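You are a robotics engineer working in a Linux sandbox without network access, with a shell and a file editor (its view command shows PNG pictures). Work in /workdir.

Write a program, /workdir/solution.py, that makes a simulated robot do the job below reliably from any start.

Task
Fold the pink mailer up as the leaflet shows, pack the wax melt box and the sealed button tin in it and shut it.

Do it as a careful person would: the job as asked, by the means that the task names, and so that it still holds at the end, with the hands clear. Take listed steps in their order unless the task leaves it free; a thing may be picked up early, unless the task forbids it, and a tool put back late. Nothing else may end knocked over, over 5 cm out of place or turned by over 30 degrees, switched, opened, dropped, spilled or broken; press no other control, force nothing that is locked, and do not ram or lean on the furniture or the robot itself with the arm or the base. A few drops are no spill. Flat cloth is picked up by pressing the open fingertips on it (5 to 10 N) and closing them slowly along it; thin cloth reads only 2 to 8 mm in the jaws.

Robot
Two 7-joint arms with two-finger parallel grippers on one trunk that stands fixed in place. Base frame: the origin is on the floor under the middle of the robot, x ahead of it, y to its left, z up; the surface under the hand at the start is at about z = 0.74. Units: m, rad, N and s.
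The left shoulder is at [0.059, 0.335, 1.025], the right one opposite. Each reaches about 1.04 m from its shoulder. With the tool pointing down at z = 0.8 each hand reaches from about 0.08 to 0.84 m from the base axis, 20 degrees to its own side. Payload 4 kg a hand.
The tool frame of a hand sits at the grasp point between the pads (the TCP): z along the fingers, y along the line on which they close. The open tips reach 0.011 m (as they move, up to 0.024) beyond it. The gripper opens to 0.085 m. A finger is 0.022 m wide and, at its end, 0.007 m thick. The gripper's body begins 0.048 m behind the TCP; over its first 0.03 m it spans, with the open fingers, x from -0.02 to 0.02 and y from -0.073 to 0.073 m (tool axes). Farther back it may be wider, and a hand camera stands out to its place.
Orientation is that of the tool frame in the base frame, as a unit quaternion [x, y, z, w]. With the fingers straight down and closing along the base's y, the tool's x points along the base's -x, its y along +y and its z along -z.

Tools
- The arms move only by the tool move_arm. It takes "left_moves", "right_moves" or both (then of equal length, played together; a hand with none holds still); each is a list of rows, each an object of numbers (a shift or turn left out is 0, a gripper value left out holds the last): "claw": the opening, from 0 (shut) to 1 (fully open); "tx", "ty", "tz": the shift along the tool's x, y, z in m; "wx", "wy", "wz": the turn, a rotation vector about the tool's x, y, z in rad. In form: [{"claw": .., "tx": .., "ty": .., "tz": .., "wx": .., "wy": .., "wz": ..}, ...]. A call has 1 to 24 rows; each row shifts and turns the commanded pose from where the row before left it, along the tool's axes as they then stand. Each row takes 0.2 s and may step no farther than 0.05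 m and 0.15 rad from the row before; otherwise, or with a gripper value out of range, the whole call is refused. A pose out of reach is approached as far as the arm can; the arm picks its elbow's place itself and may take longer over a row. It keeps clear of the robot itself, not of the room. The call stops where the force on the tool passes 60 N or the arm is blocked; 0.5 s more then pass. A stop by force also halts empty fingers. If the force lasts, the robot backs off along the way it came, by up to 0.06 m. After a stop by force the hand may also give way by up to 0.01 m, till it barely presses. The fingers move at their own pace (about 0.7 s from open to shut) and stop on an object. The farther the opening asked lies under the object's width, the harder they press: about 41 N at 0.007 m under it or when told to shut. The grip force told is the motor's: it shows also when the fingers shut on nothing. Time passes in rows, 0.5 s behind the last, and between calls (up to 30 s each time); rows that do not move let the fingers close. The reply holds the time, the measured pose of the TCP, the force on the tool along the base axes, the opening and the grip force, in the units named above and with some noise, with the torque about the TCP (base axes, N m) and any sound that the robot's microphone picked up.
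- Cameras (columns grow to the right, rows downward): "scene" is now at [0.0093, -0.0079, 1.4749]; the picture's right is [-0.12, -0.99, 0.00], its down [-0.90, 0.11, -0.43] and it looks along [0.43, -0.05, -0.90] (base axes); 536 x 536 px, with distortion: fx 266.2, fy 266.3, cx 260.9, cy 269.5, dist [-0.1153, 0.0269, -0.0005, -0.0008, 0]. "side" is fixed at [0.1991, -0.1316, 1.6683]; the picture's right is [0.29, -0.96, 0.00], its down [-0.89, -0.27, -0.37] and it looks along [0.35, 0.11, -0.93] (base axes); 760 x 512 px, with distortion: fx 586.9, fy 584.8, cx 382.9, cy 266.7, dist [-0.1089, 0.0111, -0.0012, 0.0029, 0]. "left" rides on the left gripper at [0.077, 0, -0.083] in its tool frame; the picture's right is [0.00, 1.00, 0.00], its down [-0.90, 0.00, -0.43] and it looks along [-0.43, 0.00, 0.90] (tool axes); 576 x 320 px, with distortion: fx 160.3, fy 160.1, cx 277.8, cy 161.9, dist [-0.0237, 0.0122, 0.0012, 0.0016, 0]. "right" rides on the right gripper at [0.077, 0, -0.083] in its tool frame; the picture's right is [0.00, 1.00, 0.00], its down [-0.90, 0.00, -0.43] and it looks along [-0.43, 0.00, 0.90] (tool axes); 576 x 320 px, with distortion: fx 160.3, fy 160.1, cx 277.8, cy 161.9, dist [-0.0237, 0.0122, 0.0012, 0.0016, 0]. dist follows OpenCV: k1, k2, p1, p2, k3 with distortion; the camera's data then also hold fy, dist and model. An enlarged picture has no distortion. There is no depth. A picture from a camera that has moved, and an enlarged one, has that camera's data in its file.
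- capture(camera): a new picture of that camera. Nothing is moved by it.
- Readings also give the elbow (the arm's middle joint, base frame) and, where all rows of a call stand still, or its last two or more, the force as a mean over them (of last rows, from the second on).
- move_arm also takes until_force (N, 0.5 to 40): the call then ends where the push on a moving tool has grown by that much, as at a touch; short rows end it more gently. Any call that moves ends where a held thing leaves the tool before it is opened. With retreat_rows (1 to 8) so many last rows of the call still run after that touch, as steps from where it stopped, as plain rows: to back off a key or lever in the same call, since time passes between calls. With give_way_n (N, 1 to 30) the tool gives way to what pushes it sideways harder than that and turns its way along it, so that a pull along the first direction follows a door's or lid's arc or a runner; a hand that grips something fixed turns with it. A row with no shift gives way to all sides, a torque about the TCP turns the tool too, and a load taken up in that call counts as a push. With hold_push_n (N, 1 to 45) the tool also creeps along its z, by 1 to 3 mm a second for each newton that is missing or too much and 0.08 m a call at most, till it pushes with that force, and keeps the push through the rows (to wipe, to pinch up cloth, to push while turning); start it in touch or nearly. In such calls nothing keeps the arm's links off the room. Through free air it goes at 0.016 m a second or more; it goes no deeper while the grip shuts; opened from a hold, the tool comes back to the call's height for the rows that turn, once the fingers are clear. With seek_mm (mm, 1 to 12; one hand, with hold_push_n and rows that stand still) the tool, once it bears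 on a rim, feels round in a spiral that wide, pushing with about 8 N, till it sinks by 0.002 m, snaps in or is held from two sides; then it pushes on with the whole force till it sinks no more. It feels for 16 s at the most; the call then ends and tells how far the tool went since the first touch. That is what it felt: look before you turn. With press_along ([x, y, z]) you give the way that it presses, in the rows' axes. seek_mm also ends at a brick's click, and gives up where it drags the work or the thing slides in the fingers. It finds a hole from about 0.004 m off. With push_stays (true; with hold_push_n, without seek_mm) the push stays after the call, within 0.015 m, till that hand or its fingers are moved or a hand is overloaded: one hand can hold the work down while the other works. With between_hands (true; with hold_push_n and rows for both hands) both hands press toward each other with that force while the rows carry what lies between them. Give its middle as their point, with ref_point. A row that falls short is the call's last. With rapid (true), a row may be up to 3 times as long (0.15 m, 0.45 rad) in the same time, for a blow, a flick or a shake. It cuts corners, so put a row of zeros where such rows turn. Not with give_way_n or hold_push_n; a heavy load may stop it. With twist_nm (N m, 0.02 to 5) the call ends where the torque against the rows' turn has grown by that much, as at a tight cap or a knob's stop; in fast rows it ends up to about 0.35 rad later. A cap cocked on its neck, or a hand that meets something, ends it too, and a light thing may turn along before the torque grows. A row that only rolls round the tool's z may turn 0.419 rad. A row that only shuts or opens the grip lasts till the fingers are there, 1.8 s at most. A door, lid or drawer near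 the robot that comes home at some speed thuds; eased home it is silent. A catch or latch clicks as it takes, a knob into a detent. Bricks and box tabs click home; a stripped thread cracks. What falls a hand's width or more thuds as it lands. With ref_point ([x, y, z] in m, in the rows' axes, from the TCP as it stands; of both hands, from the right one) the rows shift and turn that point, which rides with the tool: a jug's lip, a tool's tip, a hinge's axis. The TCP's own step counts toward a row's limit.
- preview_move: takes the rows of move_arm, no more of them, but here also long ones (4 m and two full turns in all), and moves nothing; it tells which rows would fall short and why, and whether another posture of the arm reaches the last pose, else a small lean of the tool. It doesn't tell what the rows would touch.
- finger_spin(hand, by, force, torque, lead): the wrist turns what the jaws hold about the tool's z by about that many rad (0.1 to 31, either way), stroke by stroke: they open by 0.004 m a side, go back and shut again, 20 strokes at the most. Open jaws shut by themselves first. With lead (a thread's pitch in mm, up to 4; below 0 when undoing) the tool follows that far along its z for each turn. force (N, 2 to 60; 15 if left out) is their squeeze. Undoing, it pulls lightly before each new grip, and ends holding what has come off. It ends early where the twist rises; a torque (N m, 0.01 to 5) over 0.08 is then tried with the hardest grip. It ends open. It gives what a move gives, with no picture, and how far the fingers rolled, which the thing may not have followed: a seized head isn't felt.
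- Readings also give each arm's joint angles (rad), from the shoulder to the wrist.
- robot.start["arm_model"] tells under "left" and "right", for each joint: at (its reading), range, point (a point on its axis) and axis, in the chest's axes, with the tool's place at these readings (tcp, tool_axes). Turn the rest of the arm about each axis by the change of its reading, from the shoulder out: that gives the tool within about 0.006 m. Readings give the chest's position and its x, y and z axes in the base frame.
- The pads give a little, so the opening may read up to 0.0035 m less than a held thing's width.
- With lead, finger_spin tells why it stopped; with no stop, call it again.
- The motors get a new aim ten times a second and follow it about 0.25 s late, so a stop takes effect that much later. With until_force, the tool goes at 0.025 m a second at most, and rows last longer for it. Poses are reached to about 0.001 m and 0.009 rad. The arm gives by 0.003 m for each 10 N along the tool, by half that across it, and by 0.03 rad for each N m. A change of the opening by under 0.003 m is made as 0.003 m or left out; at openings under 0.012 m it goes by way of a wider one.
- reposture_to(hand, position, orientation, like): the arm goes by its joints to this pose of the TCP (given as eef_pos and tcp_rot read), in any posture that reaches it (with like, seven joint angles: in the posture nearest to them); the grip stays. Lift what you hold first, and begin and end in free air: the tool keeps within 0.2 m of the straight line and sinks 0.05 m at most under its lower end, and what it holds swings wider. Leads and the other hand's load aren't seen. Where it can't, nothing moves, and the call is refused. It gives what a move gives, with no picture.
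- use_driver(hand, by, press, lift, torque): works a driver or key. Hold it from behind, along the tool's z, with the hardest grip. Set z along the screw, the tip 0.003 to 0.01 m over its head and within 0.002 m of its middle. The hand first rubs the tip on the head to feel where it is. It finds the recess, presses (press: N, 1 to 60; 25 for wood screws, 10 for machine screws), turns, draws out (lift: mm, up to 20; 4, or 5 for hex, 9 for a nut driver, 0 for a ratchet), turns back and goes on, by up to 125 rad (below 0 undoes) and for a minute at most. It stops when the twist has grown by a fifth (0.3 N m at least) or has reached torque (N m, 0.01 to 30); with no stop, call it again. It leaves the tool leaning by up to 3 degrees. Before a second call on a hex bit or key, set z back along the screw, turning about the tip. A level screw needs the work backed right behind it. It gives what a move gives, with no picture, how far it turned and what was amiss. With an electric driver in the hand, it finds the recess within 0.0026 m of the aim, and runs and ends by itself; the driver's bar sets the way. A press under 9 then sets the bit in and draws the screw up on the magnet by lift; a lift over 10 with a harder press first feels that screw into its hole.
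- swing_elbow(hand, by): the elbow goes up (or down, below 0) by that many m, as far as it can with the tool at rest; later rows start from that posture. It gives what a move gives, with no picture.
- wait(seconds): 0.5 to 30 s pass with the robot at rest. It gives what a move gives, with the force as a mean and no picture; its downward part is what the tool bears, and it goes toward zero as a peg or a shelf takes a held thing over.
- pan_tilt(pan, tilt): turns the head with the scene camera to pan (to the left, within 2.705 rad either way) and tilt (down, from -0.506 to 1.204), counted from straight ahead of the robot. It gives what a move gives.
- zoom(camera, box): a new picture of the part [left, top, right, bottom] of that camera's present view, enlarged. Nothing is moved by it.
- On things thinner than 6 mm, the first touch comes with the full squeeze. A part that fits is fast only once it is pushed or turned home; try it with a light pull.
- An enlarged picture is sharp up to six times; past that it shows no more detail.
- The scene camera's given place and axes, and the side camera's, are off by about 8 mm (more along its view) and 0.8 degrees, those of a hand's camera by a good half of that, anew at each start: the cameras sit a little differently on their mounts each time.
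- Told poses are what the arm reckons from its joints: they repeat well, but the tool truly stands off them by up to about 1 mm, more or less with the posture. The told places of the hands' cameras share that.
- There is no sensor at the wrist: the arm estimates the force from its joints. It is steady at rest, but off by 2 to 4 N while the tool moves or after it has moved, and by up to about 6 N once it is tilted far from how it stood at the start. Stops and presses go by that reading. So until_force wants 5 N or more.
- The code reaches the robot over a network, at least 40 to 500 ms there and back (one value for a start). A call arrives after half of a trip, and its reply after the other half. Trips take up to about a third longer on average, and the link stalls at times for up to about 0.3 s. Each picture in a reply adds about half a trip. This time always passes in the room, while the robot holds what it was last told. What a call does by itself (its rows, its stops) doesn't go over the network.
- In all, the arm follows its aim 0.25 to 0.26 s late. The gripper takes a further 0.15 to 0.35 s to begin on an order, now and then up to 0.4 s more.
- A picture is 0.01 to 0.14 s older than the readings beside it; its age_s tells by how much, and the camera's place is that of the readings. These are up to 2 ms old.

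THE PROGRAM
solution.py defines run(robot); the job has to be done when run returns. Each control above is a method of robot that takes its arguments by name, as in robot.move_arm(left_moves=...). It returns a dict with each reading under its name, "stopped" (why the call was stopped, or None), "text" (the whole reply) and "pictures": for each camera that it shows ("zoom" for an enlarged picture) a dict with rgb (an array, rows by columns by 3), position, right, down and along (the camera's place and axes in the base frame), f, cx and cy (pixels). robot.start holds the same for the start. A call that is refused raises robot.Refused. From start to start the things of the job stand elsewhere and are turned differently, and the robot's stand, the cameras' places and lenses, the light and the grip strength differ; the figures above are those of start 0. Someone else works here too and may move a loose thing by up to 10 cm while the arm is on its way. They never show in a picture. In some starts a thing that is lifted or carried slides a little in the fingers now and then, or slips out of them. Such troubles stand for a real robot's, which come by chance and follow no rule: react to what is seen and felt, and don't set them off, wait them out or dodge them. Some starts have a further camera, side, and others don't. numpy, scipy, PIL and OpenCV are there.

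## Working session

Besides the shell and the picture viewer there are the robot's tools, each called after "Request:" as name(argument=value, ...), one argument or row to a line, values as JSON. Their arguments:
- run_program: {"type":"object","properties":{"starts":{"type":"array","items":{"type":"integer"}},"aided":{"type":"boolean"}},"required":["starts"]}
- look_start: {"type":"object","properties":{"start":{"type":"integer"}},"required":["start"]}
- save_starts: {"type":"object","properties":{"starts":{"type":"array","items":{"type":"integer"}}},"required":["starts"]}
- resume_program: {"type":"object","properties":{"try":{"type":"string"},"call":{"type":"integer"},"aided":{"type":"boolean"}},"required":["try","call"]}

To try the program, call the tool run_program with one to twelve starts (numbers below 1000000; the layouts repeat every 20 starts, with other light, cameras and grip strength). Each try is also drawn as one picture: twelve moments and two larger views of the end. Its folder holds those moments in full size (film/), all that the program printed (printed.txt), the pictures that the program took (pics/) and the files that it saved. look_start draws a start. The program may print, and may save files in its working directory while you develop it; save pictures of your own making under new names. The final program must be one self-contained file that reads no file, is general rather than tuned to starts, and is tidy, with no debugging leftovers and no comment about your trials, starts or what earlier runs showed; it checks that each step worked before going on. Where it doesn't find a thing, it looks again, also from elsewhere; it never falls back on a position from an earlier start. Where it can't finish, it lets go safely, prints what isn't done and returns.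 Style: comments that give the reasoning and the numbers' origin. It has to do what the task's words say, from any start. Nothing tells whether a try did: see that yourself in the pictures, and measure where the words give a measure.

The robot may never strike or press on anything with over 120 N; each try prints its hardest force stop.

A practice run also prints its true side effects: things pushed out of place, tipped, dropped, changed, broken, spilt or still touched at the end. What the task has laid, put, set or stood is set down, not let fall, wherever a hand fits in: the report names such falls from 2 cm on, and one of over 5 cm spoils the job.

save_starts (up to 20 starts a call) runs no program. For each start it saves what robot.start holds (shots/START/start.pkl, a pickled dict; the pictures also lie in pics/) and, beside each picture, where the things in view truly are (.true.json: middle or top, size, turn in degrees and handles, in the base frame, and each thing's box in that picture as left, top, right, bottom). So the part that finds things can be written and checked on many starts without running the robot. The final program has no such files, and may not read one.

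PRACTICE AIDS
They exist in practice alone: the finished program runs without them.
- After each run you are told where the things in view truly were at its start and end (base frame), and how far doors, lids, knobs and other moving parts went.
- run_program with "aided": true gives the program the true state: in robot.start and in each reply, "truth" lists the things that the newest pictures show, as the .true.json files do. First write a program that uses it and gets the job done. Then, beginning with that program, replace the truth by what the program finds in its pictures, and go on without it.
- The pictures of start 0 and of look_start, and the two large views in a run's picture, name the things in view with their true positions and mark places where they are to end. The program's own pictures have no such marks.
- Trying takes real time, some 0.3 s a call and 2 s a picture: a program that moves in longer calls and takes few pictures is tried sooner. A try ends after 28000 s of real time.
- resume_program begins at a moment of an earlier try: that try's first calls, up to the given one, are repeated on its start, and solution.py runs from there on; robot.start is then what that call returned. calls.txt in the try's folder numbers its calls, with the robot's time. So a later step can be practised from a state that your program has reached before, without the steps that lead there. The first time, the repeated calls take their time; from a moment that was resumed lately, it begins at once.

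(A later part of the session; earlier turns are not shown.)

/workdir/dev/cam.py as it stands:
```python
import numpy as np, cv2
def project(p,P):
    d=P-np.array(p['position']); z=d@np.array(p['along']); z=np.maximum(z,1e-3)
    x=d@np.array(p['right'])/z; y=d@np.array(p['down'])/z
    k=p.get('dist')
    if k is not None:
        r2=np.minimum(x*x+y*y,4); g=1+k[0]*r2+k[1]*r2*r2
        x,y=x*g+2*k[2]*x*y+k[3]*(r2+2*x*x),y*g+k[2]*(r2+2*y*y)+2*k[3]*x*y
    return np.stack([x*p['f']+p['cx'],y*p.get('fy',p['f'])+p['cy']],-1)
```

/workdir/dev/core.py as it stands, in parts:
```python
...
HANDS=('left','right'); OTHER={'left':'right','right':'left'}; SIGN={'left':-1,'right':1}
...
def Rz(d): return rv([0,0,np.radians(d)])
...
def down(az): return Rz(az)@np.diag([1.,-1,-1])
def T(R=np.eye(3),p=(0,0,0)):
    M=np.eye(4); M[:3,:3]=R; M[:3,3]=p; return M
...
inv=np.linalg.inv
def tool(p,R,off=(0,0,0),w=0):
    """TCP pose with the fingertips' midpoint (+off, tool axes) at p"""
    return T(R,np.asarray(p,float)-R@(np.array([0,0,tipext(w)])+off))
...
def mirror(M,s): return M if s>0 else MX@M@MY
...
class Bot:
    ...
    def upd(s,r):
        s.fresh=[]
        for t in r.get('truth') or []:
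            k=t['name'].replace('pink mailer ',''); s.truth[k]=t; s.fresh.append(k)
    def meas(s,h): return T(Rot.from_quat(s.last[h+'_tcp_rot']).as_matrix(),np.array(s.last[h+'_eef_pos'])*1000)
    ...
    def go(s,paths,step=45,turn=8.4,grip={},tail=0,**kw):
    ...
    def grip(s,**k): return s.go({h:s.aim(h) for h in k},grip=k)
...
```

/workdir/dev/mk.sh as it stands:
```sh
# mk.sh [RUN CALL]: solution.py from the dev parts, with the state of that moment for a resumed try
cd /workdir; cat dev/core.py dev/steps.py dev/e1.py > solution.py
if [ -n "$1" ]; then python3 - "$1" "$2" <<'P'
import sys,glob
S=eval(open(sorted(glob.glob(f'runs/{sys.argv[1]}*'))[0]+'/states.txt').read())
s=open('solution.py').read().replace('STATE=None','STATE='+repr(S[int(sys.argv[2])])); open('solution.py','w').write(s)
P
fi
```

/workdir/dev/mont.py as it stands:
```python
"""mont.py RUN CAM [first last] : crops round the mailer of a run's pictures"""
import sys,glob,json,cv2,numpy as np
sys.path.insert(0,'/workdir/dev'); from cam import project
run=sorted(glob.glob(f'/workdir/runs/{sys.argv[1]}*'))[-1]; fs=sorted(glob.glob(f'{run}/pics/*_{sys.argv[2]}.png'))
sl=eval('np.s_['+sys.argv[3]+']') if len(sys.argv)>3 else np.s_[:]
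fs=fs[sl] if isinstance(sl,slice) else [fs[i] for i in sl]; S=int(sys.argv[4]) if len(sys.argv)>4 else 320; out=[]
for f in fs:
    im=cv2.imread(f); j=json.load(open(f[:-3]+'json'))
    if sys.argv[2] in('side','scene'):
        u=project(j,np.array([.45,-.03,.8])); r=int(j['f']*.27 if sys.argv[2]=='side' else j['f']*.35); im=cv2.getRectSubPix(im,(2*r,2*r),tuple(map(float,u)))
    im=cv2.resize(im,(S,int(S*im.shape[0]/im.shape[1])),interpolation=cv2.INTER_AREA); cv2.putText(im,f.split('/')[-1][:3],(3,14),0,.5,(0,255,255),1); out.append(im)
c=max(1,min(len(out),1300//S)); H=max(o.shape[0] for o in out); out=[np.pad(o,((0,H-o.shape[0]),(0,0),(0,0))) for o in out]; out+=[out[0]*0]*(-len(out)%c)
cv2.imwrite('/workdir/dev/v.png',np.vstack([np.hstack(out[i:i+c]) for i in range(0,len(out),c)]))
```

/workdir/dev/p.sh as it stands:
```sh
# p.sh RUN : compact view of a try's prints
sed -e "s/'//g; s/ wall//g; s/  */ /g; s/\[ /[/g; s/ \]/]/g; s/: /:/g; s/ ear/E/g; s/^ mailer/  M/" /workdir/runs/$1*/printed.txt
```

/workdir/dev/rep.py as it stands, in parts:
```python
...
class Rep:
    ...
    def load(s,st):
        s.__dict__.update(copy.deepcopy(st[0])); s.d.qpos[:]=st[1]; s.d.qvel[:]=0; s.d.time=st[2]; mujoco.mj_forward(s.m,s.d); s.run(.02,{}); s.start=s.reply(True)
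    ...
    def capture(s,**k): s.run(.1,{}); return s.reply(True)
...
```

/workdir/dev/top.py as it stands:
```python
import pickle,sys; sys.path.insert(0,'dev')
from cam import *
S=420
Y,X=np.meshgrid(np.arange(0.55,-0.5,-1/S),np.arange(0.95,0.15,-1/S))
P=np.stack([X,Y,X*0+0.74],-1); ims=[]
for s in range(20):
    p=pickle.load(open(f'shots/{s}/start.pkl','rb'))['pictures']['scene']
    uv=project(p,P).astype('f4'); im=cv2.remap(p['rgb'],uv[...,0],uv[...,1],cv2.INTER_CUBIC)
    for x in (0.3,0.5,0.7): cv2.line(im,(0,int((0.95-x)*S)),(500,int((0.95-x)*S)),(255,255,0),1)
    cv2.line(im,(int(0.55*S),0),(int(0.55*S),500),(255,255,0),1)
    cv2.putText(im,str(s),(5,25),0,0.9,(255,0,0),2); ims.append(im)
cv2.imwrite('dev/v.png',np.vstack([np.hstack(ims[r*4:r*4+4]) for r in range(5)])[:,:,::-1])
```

```bash
cd /workdir; sh dev/p.sh 032 | head -32 | cut -c1-200; python3 dev/mont.py 032 side '[-26,-25,-24,-23,-22,-21,-20,-1]' 325
```

```text
 M (-0.0,0.4,2.0) -91.0 back=88 front=90 Lbe=90 Linner=98 Louter=90 Ltop=82 lid=-27 Rbe=86 Rfe=79
[122 261s] squeezed r:(89,0.3,32) e(-0.8,0.4,1.7) F(-3.0,1.2,5.1) w16.4
 M (1.0,0.4,2.0) -92.0 back=88 front=90 Lbe=90 Linner=98 Louter=90 Ltop=82 Rbe=90 Rfe=90 Rinner=105 Router=90 Rtop=70
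 >> heard:click, click
[124 264s] down r:(91,2.0,22) e(0.7,1.9,7.9) F(-1.5,1.3,16) w9.6
 M (-0.0,0.4,2.0) -92.0 back=89 front=90 Lbe=90 Linner=98 Louter=90 Ltop=82 Rbe=90 Rfe=90 Rinner=100 Router=90 Rtop=80
[128 268s] side done
 M (-0.0,0.4,2.0) -91.0 back=89 front=90 Lbe=90 Linner=98 Louter=90 Ltop=82 Rbe=90 Rfe=90 Rinner=99 Router=90 Rtop=80
 M (-0.0,0.4,1.0) -91.0 front=90 Lbe=90 Linner=98 Louter=90 Ltop=82 lid=-27 Rfe=90 Router=90 Rtop=80
 M (0.1,0.4,1.0) -91.0 front=90 Lbe=90 Linner=98 Louter=90 Ltop=82 lid=-27 Rfe=90 Router=90 Rtop=80
{name:wax melt box, centre:[0.639, 0.171, 0.748], size:[0.078, 0.036, 0.017], yaw:-113.0, tilt:0, foot_top_z:[0.74, 0.757]} {name:sealed button tin, centre:[0.599, -0.323, 0.748], size:[0.048, 0.048, 
[138 290s] took l:(-190,197,5.3) e(-1.4,0.9,-0.6) F(1.2,0.6,0.4) w35.6
 M (0.1,0.4,1.0) -91.0 Lbe=90 Linner=98 Louter=90 Ltop=82 Rfe=90 Rinner=99 Router=90 Rtop=80
[142 299s] set l:(-21,5.3,8.2) e(-1.0,1.3,-0.4) F(-0.0,0.9,2.7) w35.6
 M (0.1,0.4,1.0) -91.0 back=89 front=90 Lbe=90 Linner=98 Louter=90 Ltop=82 lid=-27 Rbe=90 Rfe=90 Rinner=99 Router=90 Rtop=80
[147 308s] packed
 M (-4.9,0.2,1.0) -92.0 Lbe=90 Linner=98 Louter=90 Ltop=82 Rbe=90 Rfe=90 Rinner=99 Router=90 Rtop=80
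[150 314s] took r:(308,169,6.1) e(1.0,-0.2,0.1) F(-1.1,0.5,0.3) w47.6
 M (-4.9,0.2,1.0) -92.0 Lbe=90 Linner=98 Louter=90 Ltop=82 Rbe=90
 STOP stopped in row 5 (right hand):the held thing left the tool; the commanded pose is now the measured one
[154 322s] set r:(19,3.8,7.8) e(-0.1,-0.1,-0.4) F(-1.2,-0.0,1.5) w44.9
 M (-4.9,0.2,1.0) -92.0 back=89 front=90 Lbe=90 Linner=98 Louter=90 Ltop=82 lid=-27 Rbe=90 Rfe=90 Rinner=99 Router=90 Rtop=80
[157 327s] packed
 M (-4.9,0.2,1.0) -92.0 Lbe=90 Linner=98 Louter=90 Ltop=82 Rbe=90 Rfe=90 Rinner=99 Router=90 Rtop=80
 M (0.3,0.3,1.0) -92.0 Lbe=90 Linner=98 Louter=90 Ltop=82 Rbe=90 Rfe=90 Rinner=99 Router=90 Rtop=80
[163 340s] held l:(-20,-52,30) e(-0.4,0.4,-0.1) F(-0.9,0.4,-1.4) w2.9
 M (0.3,0.3,2.0) -91.0 back=89 front=90 Lbe=90 Linner=98 Louter=90 Ltop=82 lid=-28 Rbe=90 Rfe=90 Rinner=99 Router=90 Rtop=81
[167 350s] flap held r:(49,111,181) e(-0.4,0.1,0.0) F(0.3,5.7,0.7) w2.9
 M (0.3,0.3,2.0) -91.0 back=90 front=90 Lbe=90 Linner=98 Louter=90 Ltop=82 lid=-26 Rfe=90 Rinner=99 Rtop=81
[169 355s] flap r:(50,72,160) e(0.3,0.3,0.2) F(1.1,4.9,7.1) w2.9
 M (0.3,0.3,2.0) -92.0 back=90 front=90 Lbe=90 Linner=98 Louter=90 Ltop=82 lid=-26 Rfe=90 Rinner=99 Rwing=-8 Rtop=81 flap=110
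[173 361s] flap done
```

View /workdir/runs/032_start0/film.png

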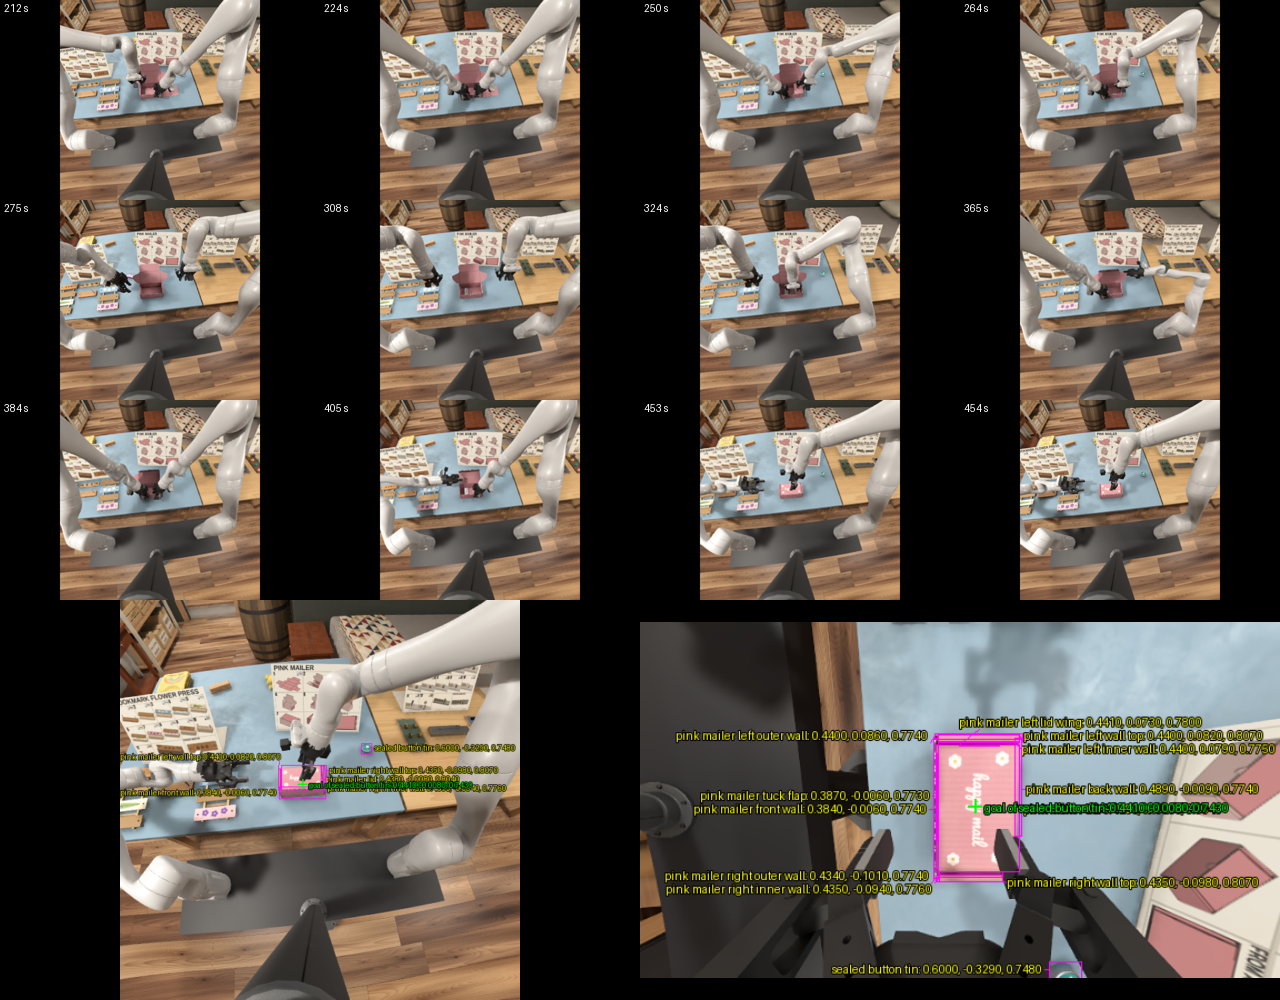

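```bash
cd /workdir; python3 dev/top.py; python3 -c "
import cv2; im=cv2.imread('dev/v.png'); print(im.shape)
import pickle; S=pickle.load(open('shots/0/start.pkl','rb')); print(S['arm_model']['left']['range']); print({k:(v.shape if hasattr(v,'shape') else v) for k,v in S['pictures']['scene'].items()}); print([k for k in S])"
```

```text
(1680, 1764, 3)
[[-3.05433, 3.05433], [-2.19911, 2.19911], [-3.05433, 3.05433], [0.03491, 2.53073], [-3.05433, 3.05433], [-2.04204, 2.04204], [-3.05433, 3.05433]]
{'position': (3,), 'right': (3,), 'down': (3,), 'along': (3,), 'f': 266.2, 'cx': 260.9, 'cy': 269.5, 'fy': 266.3, 'dist': (5,), 'model': 'radial', 'age_s': 0.136, 'rgb': (536, 536, 3)}
['stopped', 'text', 'time_s', 'left_eef_pos', 'left_tcp_rot', 'left_ft_force', 'left_torque', 'left_opening', 'left_finger_force', 'left_joint angles', 'left_elbow', 'right_eef_pos', 'right_tcp_rot', 'right_ft_force', 'right_torque', 'right_opening', 'right_finger_force', 'right_joint angles', 'right_elbow', 'chest position', 'chest axes', 'head pan, tilt', 'pictures', 'arm_model']
```

View /workdir/dev/v.png

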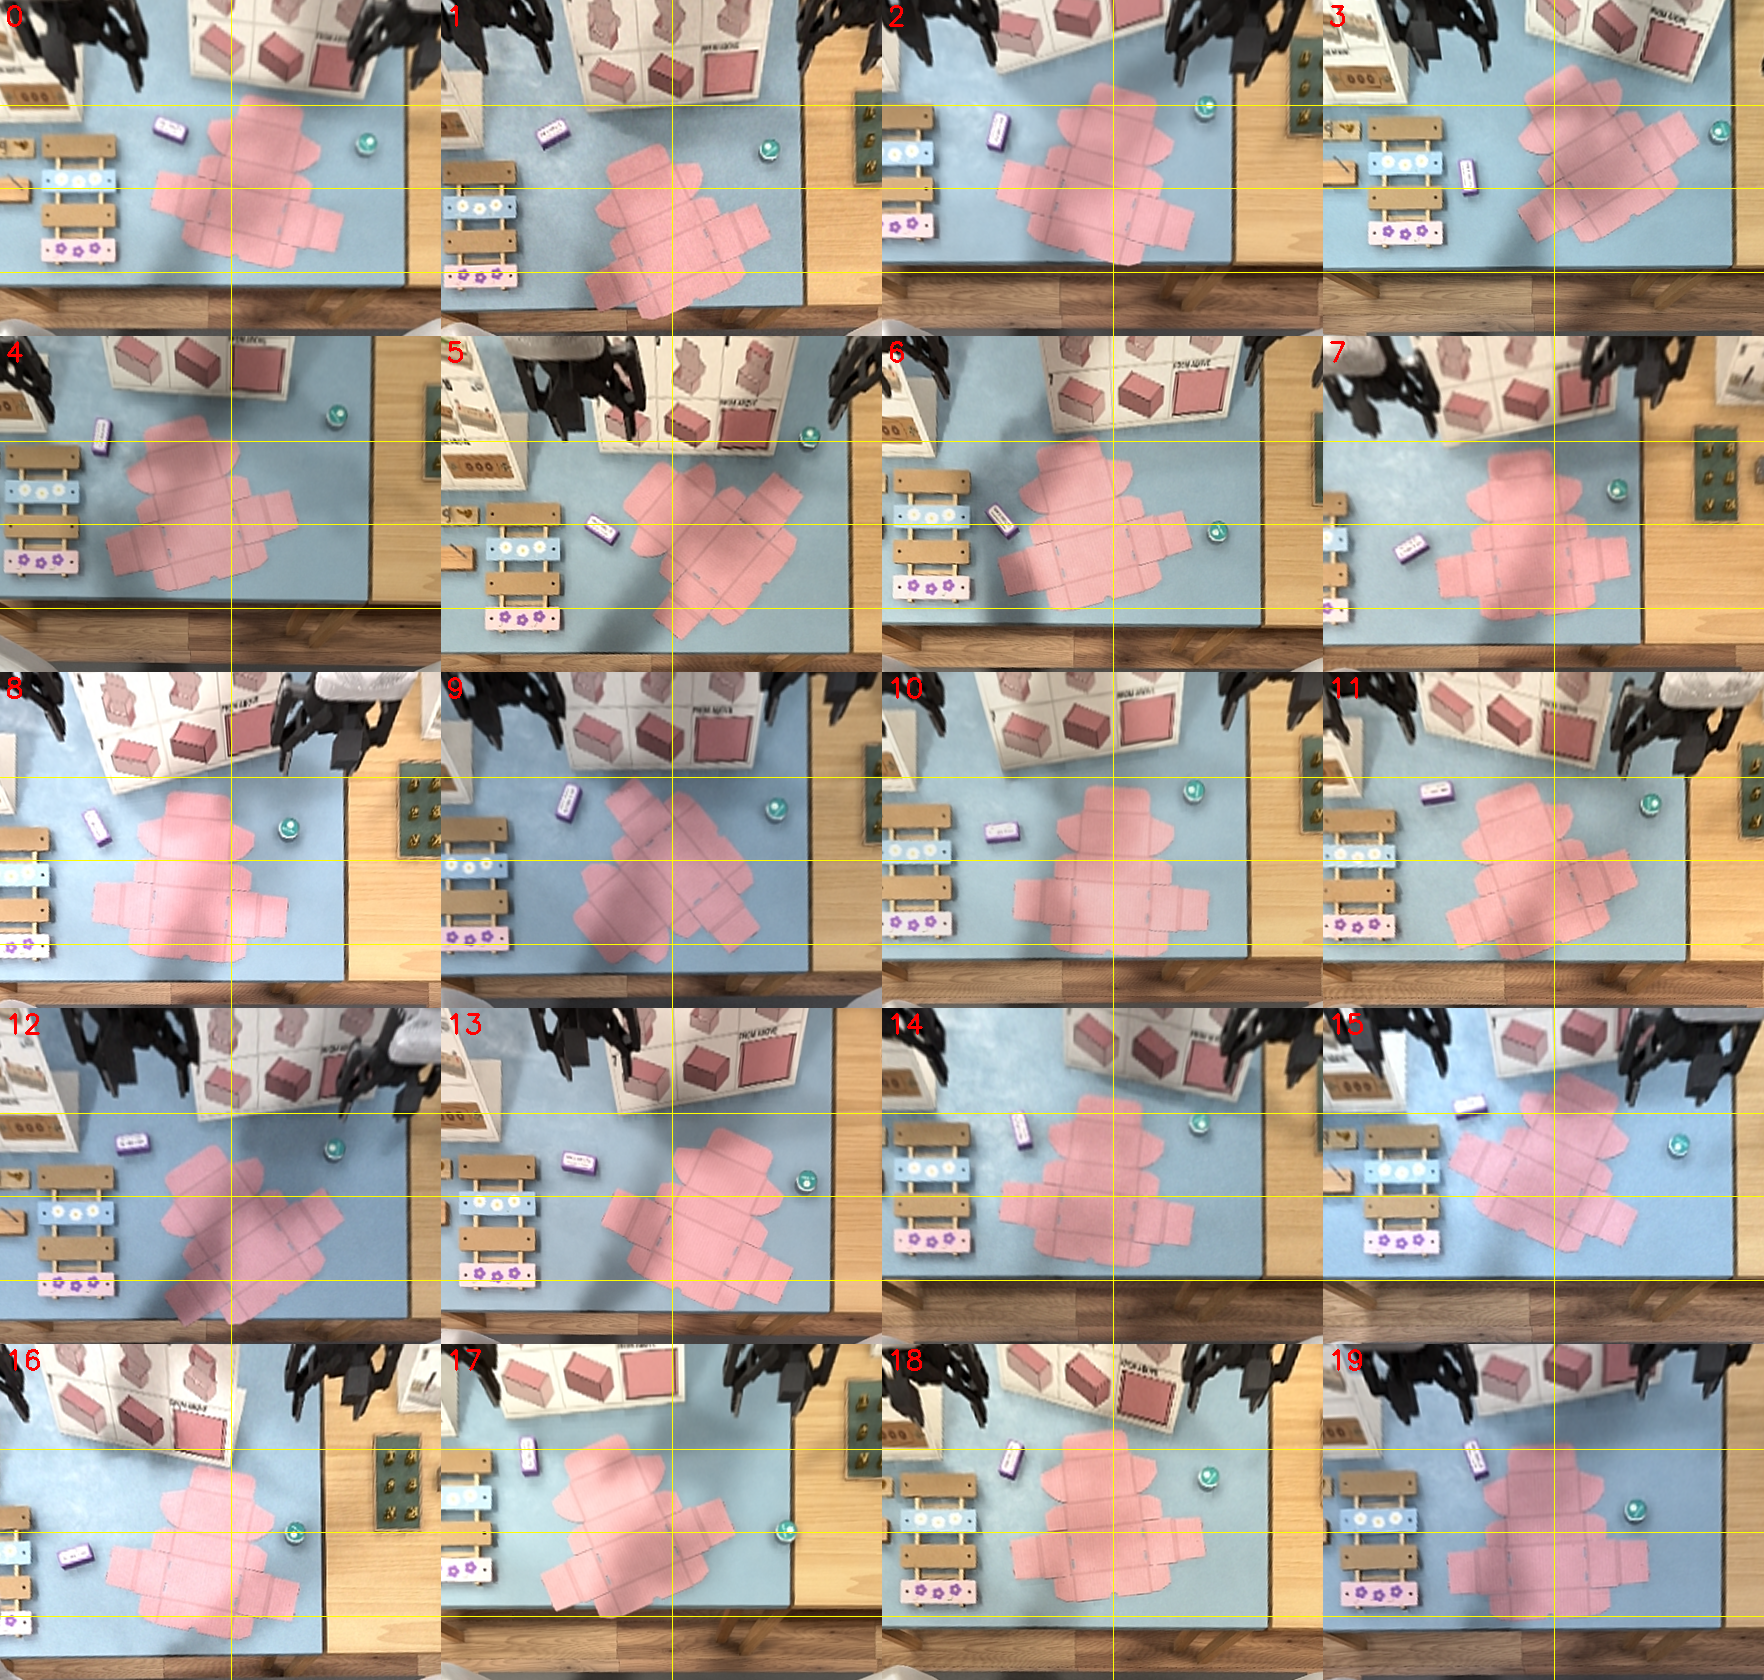

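```bash
cd /workdir; python3 - <<'P'
import pickle,numpy as np
np.set_printoptions(precision=2,suppress=True,linewidth=200)
for s in range(20):
    S=pickle.load(open(f'shots/{s}/start.pkl','rb'))
    print(s,*[np.array(S[h+k]) for h in('left','right') for k in('_eef_pos','_joint angles')],np.array(S['head pan, tilt']),S['pictures']['scene']['rgb'].shape[:2],S['pictures']['left']['rgb'].shape[:2],round(S['pictures']['left']['f']))
P
ls runs/*/pics | grep -i zoom | head -3
```

```text
0 [0.43 0.17 1.07] [-0.23  0.34 -0.9   1.51  0.27  1.42  2.46] [ 0.49 -0.24  1.01] [-0.4   0.48 -0.92  1.54  0.39  1.31  2.58] [-0.12  1.13] (536, 536) (320, 576) 160
1 [0.49 0.23 1.04] [-0.45  0.56 -1.15  1.44  0.51  1.46  2.45] [ 0.49 -0.24  1.04] [-0.48  0.53 -1.11  1.47  0.47  1.44  2.5 ] [0.04 1.2 ] (536, 536) (320, 576) 160
2 [0.49 0.23 1.03] [-0.47  0.64 -1.24  1.47  0.6   1.46  2.37] [ 0.44 -0.13  1.05] [ 0.02  0.36 -0.65  1.48  0.22  1.37  2.46] [-0.09  1.13] (536, 536) (320, 576) 160
3 [0.52 0.16 1.03] [ 0.08  0.5  -0.47  1.31  0.22  1.39  2.6 ] [ 0.54 -0.38  1.  ] [ 0.57  0.69  1.24  1.45 -0.65  1.46 -2.47] [-0.03  0.84] (536, 536) (320, 576) 160
4 [0.49 0.34 1.02] [ 2.25 -0.72  1.64  1.61  0.72  1.49  2.48] [ 0.44 -0.61  0.98] [-0.41  0.45  0.36  1.51 -0.16  1.22 -2.35] [-0.02  1.03] (536, 536) (320, 576) 160
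5 [0.45 0.11 1.06] [ 0.2   0.37 -0.47  1.4   0.17  1.42  2.47] [ 0.47 -0.27  1.06] [-0.68  0.6  -1.4   1.5   0.59  1.53  2.43] [-0.18  1.04] (536, 536) (320, 576) 160
6 [0.55 0.3  0.99] [-0.55  0.75 -1.18  1.39  0.69  1.45  2.53] [ 0.49 -0.24  1.07] [-0.49  0.54 -1.19  1.39  0.5   1.53  2.48] [-0.09  1.2 ] (536, 536) (320, 576) 160
7 [0.49 0.24 1.01] [-0.28  0.44 -0.73  1.54  0.31  1.28  2.64] [ 0.53 -0.11  1.01] [ 0.11  0.59 -0.58  1.24  0.32  1.4   2.48] [0.2  0.86] (536, 536) (320, 576) 160
8 [0.47 0.28 1.07] [-0.56  0.38 -0.99  1.47  0.32  1.46  2.71] [ 0.44 -0.12  1.05] [ 0.09  0.38 -0.6   1.46  0.22  1.37  2.44] [0.14 0.95] (536, 536) (320, 576) 160
9 [0.5  0.21 0.99] [-0.21  0.49 -0.71  1.53  0.33  1.25  2.59] [ 0.51 -0.2   1.01] [-0.24  0.55 -0.88  1.44  0.42  1.36  2.49] [-0.11  1.2 ] (536, 536) (320, 576) 160
10 [0.54 0.32 1.  ] [-0.43  0.56 -0.76  1.4   0.39  1.33  2.79] [ 0.5  -0.2   1.05] [-0.29  0.54 -0.96  1.37  0.43  1.46  2.49] [0.19 0.92] (536, 536) (320, 576) 160
11 [0.48 0.25 1.07] [-0.24  0.35 -0.62  1.44  0.2   1.42  2.77] [ 0.44 -0.14  1.06] [-0.03  0.35 -0.69  1.48  0.22  1.39  2.47] [0.17 0.88] (536, 536) (320, 576) 160
12 [0.45 0.11 1.07] [ 0.17  0.37 -0.5   1.39  0.17  1.43  2.47] [ 0.49 -0.23  0.98] [-0.4   0.58 -1.    1.59  0.51  1.25  2.45] [-0.09  1.04] (536, 536) (320, 576) 160
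13 [0.53 0.12 0.98] [ 0.07  0.61 -0.6   1.34  0.34  1.29  2.47] [ 0.52 -0.36  1.02] [-0.74  0.68 -1.27  1.44  0.65  1.48  2.63] [-0.07  1.2 ] (536, 536) (320, 576) 160
14 [0.47 0.27 1.05] [-0.54  0.43 -1.02  1.5   0.37  1.42  2.64] [ 0.49 -0.23  1.03] [-0.45  0.57 -1.14  1.46  0.52  1.43  2.44] [-0.14  1.05] (536, 536) (320, 576) 160
15 [0.5  0.21 1.04] [-0.2   0.46 -0.73  1.4   0.3   1.4   2.62] [ 0.44 -0.15  1.07] [-0.06  0.34 -0.72  1.47  0.22  1.41  2.48] [0.07 0.95] (536, 536) (320, 576) 160
16 [0.54 0.37 1.  ] [ 0.54  0.6   1.08  1.48 -0.53  1.38 -2.58] [ 0.52 -0.15  1.01] [ 0.01  0.55 -0.6   1.35  0.31  1.33  2.52] [0.13 1.17] (536, 536) (320, 576) 160
17 [0.46 0.29 1.06] [-0.67  0.45 -1.18  1.51  0.42  1.46  2.62] [ 0.53 -0.14  0.99] [ 0.02  0.59 -0.63  1.36  0.35  1.3   2.48] [0.04 1.1 ] (536, 536) (320, 576) 160
18 [0.48 0.25 1.03] [-0.42  0.46 -0.93  1.52  0.37  1.35  2.61] [ 0.52 -0.16  1.02] [-0.05  0.54 -0.68  1.35  0.33  1.37  2.52] [0.1  0.96] (536, 536) (320, 576) 160
19 [0.51 0.19 1.  ] [-0.22  0.58 -0.89  1.45  0.45  1.33  2.45] [ 0.52 -0.16  1.02] [-0.04  0.54 -0.67  1.34  0.33  1.38  2.52] [0.07 0.9 ] (536, 536) (320, 576) 160
002_zoom.json
002_zoom.png
003_zoom.json
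```

```bash
cd /workdir; cat > dev/e1.py <<'P'
import pickle
def run(robot):
    b=Bot(robot); b.watch=False; D=[]
    def shot(tag,cam,box=None):
        r=robot.capture(camera=cam) if box is None else robot.zoom(camera=cam,box=box); b.upd(r); D.append((tag,cam,{k:v for k,v in r.items()})); pickle.dump(D,open('data.pkl','wb'))
    for h in HANDS:
        try: b.last=robot.reposture_to(hand=h,position=[.43,-.3*SIGN[h],1.02],orientation=[0,1,0,0],like=[-.45,.45,-.9,1.6,.4,1.25,2.6])
        except robot.Refused as e: print('refused',e)
        print(h,b.last[h+'_joint angles'],b.last[h+'_eef_pos'],b.last['time_s'],b.last['stopped']); b.cmd[h]=b.meas(h)
    robot.pan_tilt(pan=0,tilt=1.1)
    b.F=T(Rz(-90),[430,0,740]); home={h:tool([SIGN[h]*380,-60,270],down(-90)) for h in HANDS}
    b.go(home,grip={h:0 for h in HANDS}); shot('scene','scene'); shot('zoom','scene',[130,110,400,380])
    c=np.array(b.truth['pink mailer']['centre'])*1000; o=np.array([-c[1],c[0]-430,0])
    for h in HANDS:
        s=SIGN[h]
        for k,M in enumerate((tool([110,60,200],down(-90)),tool([-20,20,180],down(180)))):
            b.go({h:T(p=o)@mirror(M,s)}); shot(f'view{k}',h)
        b.go({h:home[h]})
    for h,name,w in(('left','wax melt box',36),('right','sealed button tin',48)):
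        for rep in range(2):
            shot('pre','scene'); t=b.truth[name]; c=(inv(b.F)@[*np.array(t['centre'])*1000,1])[:3]; yaw=t['yaw']+90
            az=-90 if 'tin' in name else (yaw+180)%180-180
            def P(p,z,az=az): return tool([p[0],p[1],z],down(az),w=w)
            b.go({h:[P(c,250),P(c,130)]},grip={h:w+30}); shot('hover130',h); b.go({h:P(c,45)}); shot('hover45',h)
            c2=(inv(b.F)@[*np.array(b.truth[name]['centre'])*1000,1])[:3]
            if np.linalg.norm(c2-c)>3: print('MOVED',name,c,c2); c=c2; b.go({h:P(c,45)})
            b.go({h:P(c,5)}); b.grip(**{h:w-(3 if rep else 6)}); print(name,rep,b.last[h+'_opening'],b.last[h+'_finger_force'])
            b.go({h:[P(c,35),P(c+[SIGN[h]*30,-100,0],35),P(c+[SIGN[h]*30,-100,0],90),P(c,90),P(c,20)]}); print('  carried',b.last[h+'_opening'],b.last[h+'_finger_force'])
            b.go({h:P(c,5)},step=5); b.grip(**{h:w+20}); b.go({h:[P(c,250),home[h]]})
    shot('end','scene')
P
sh dev/mk.sh
```

```text
(no output)
```

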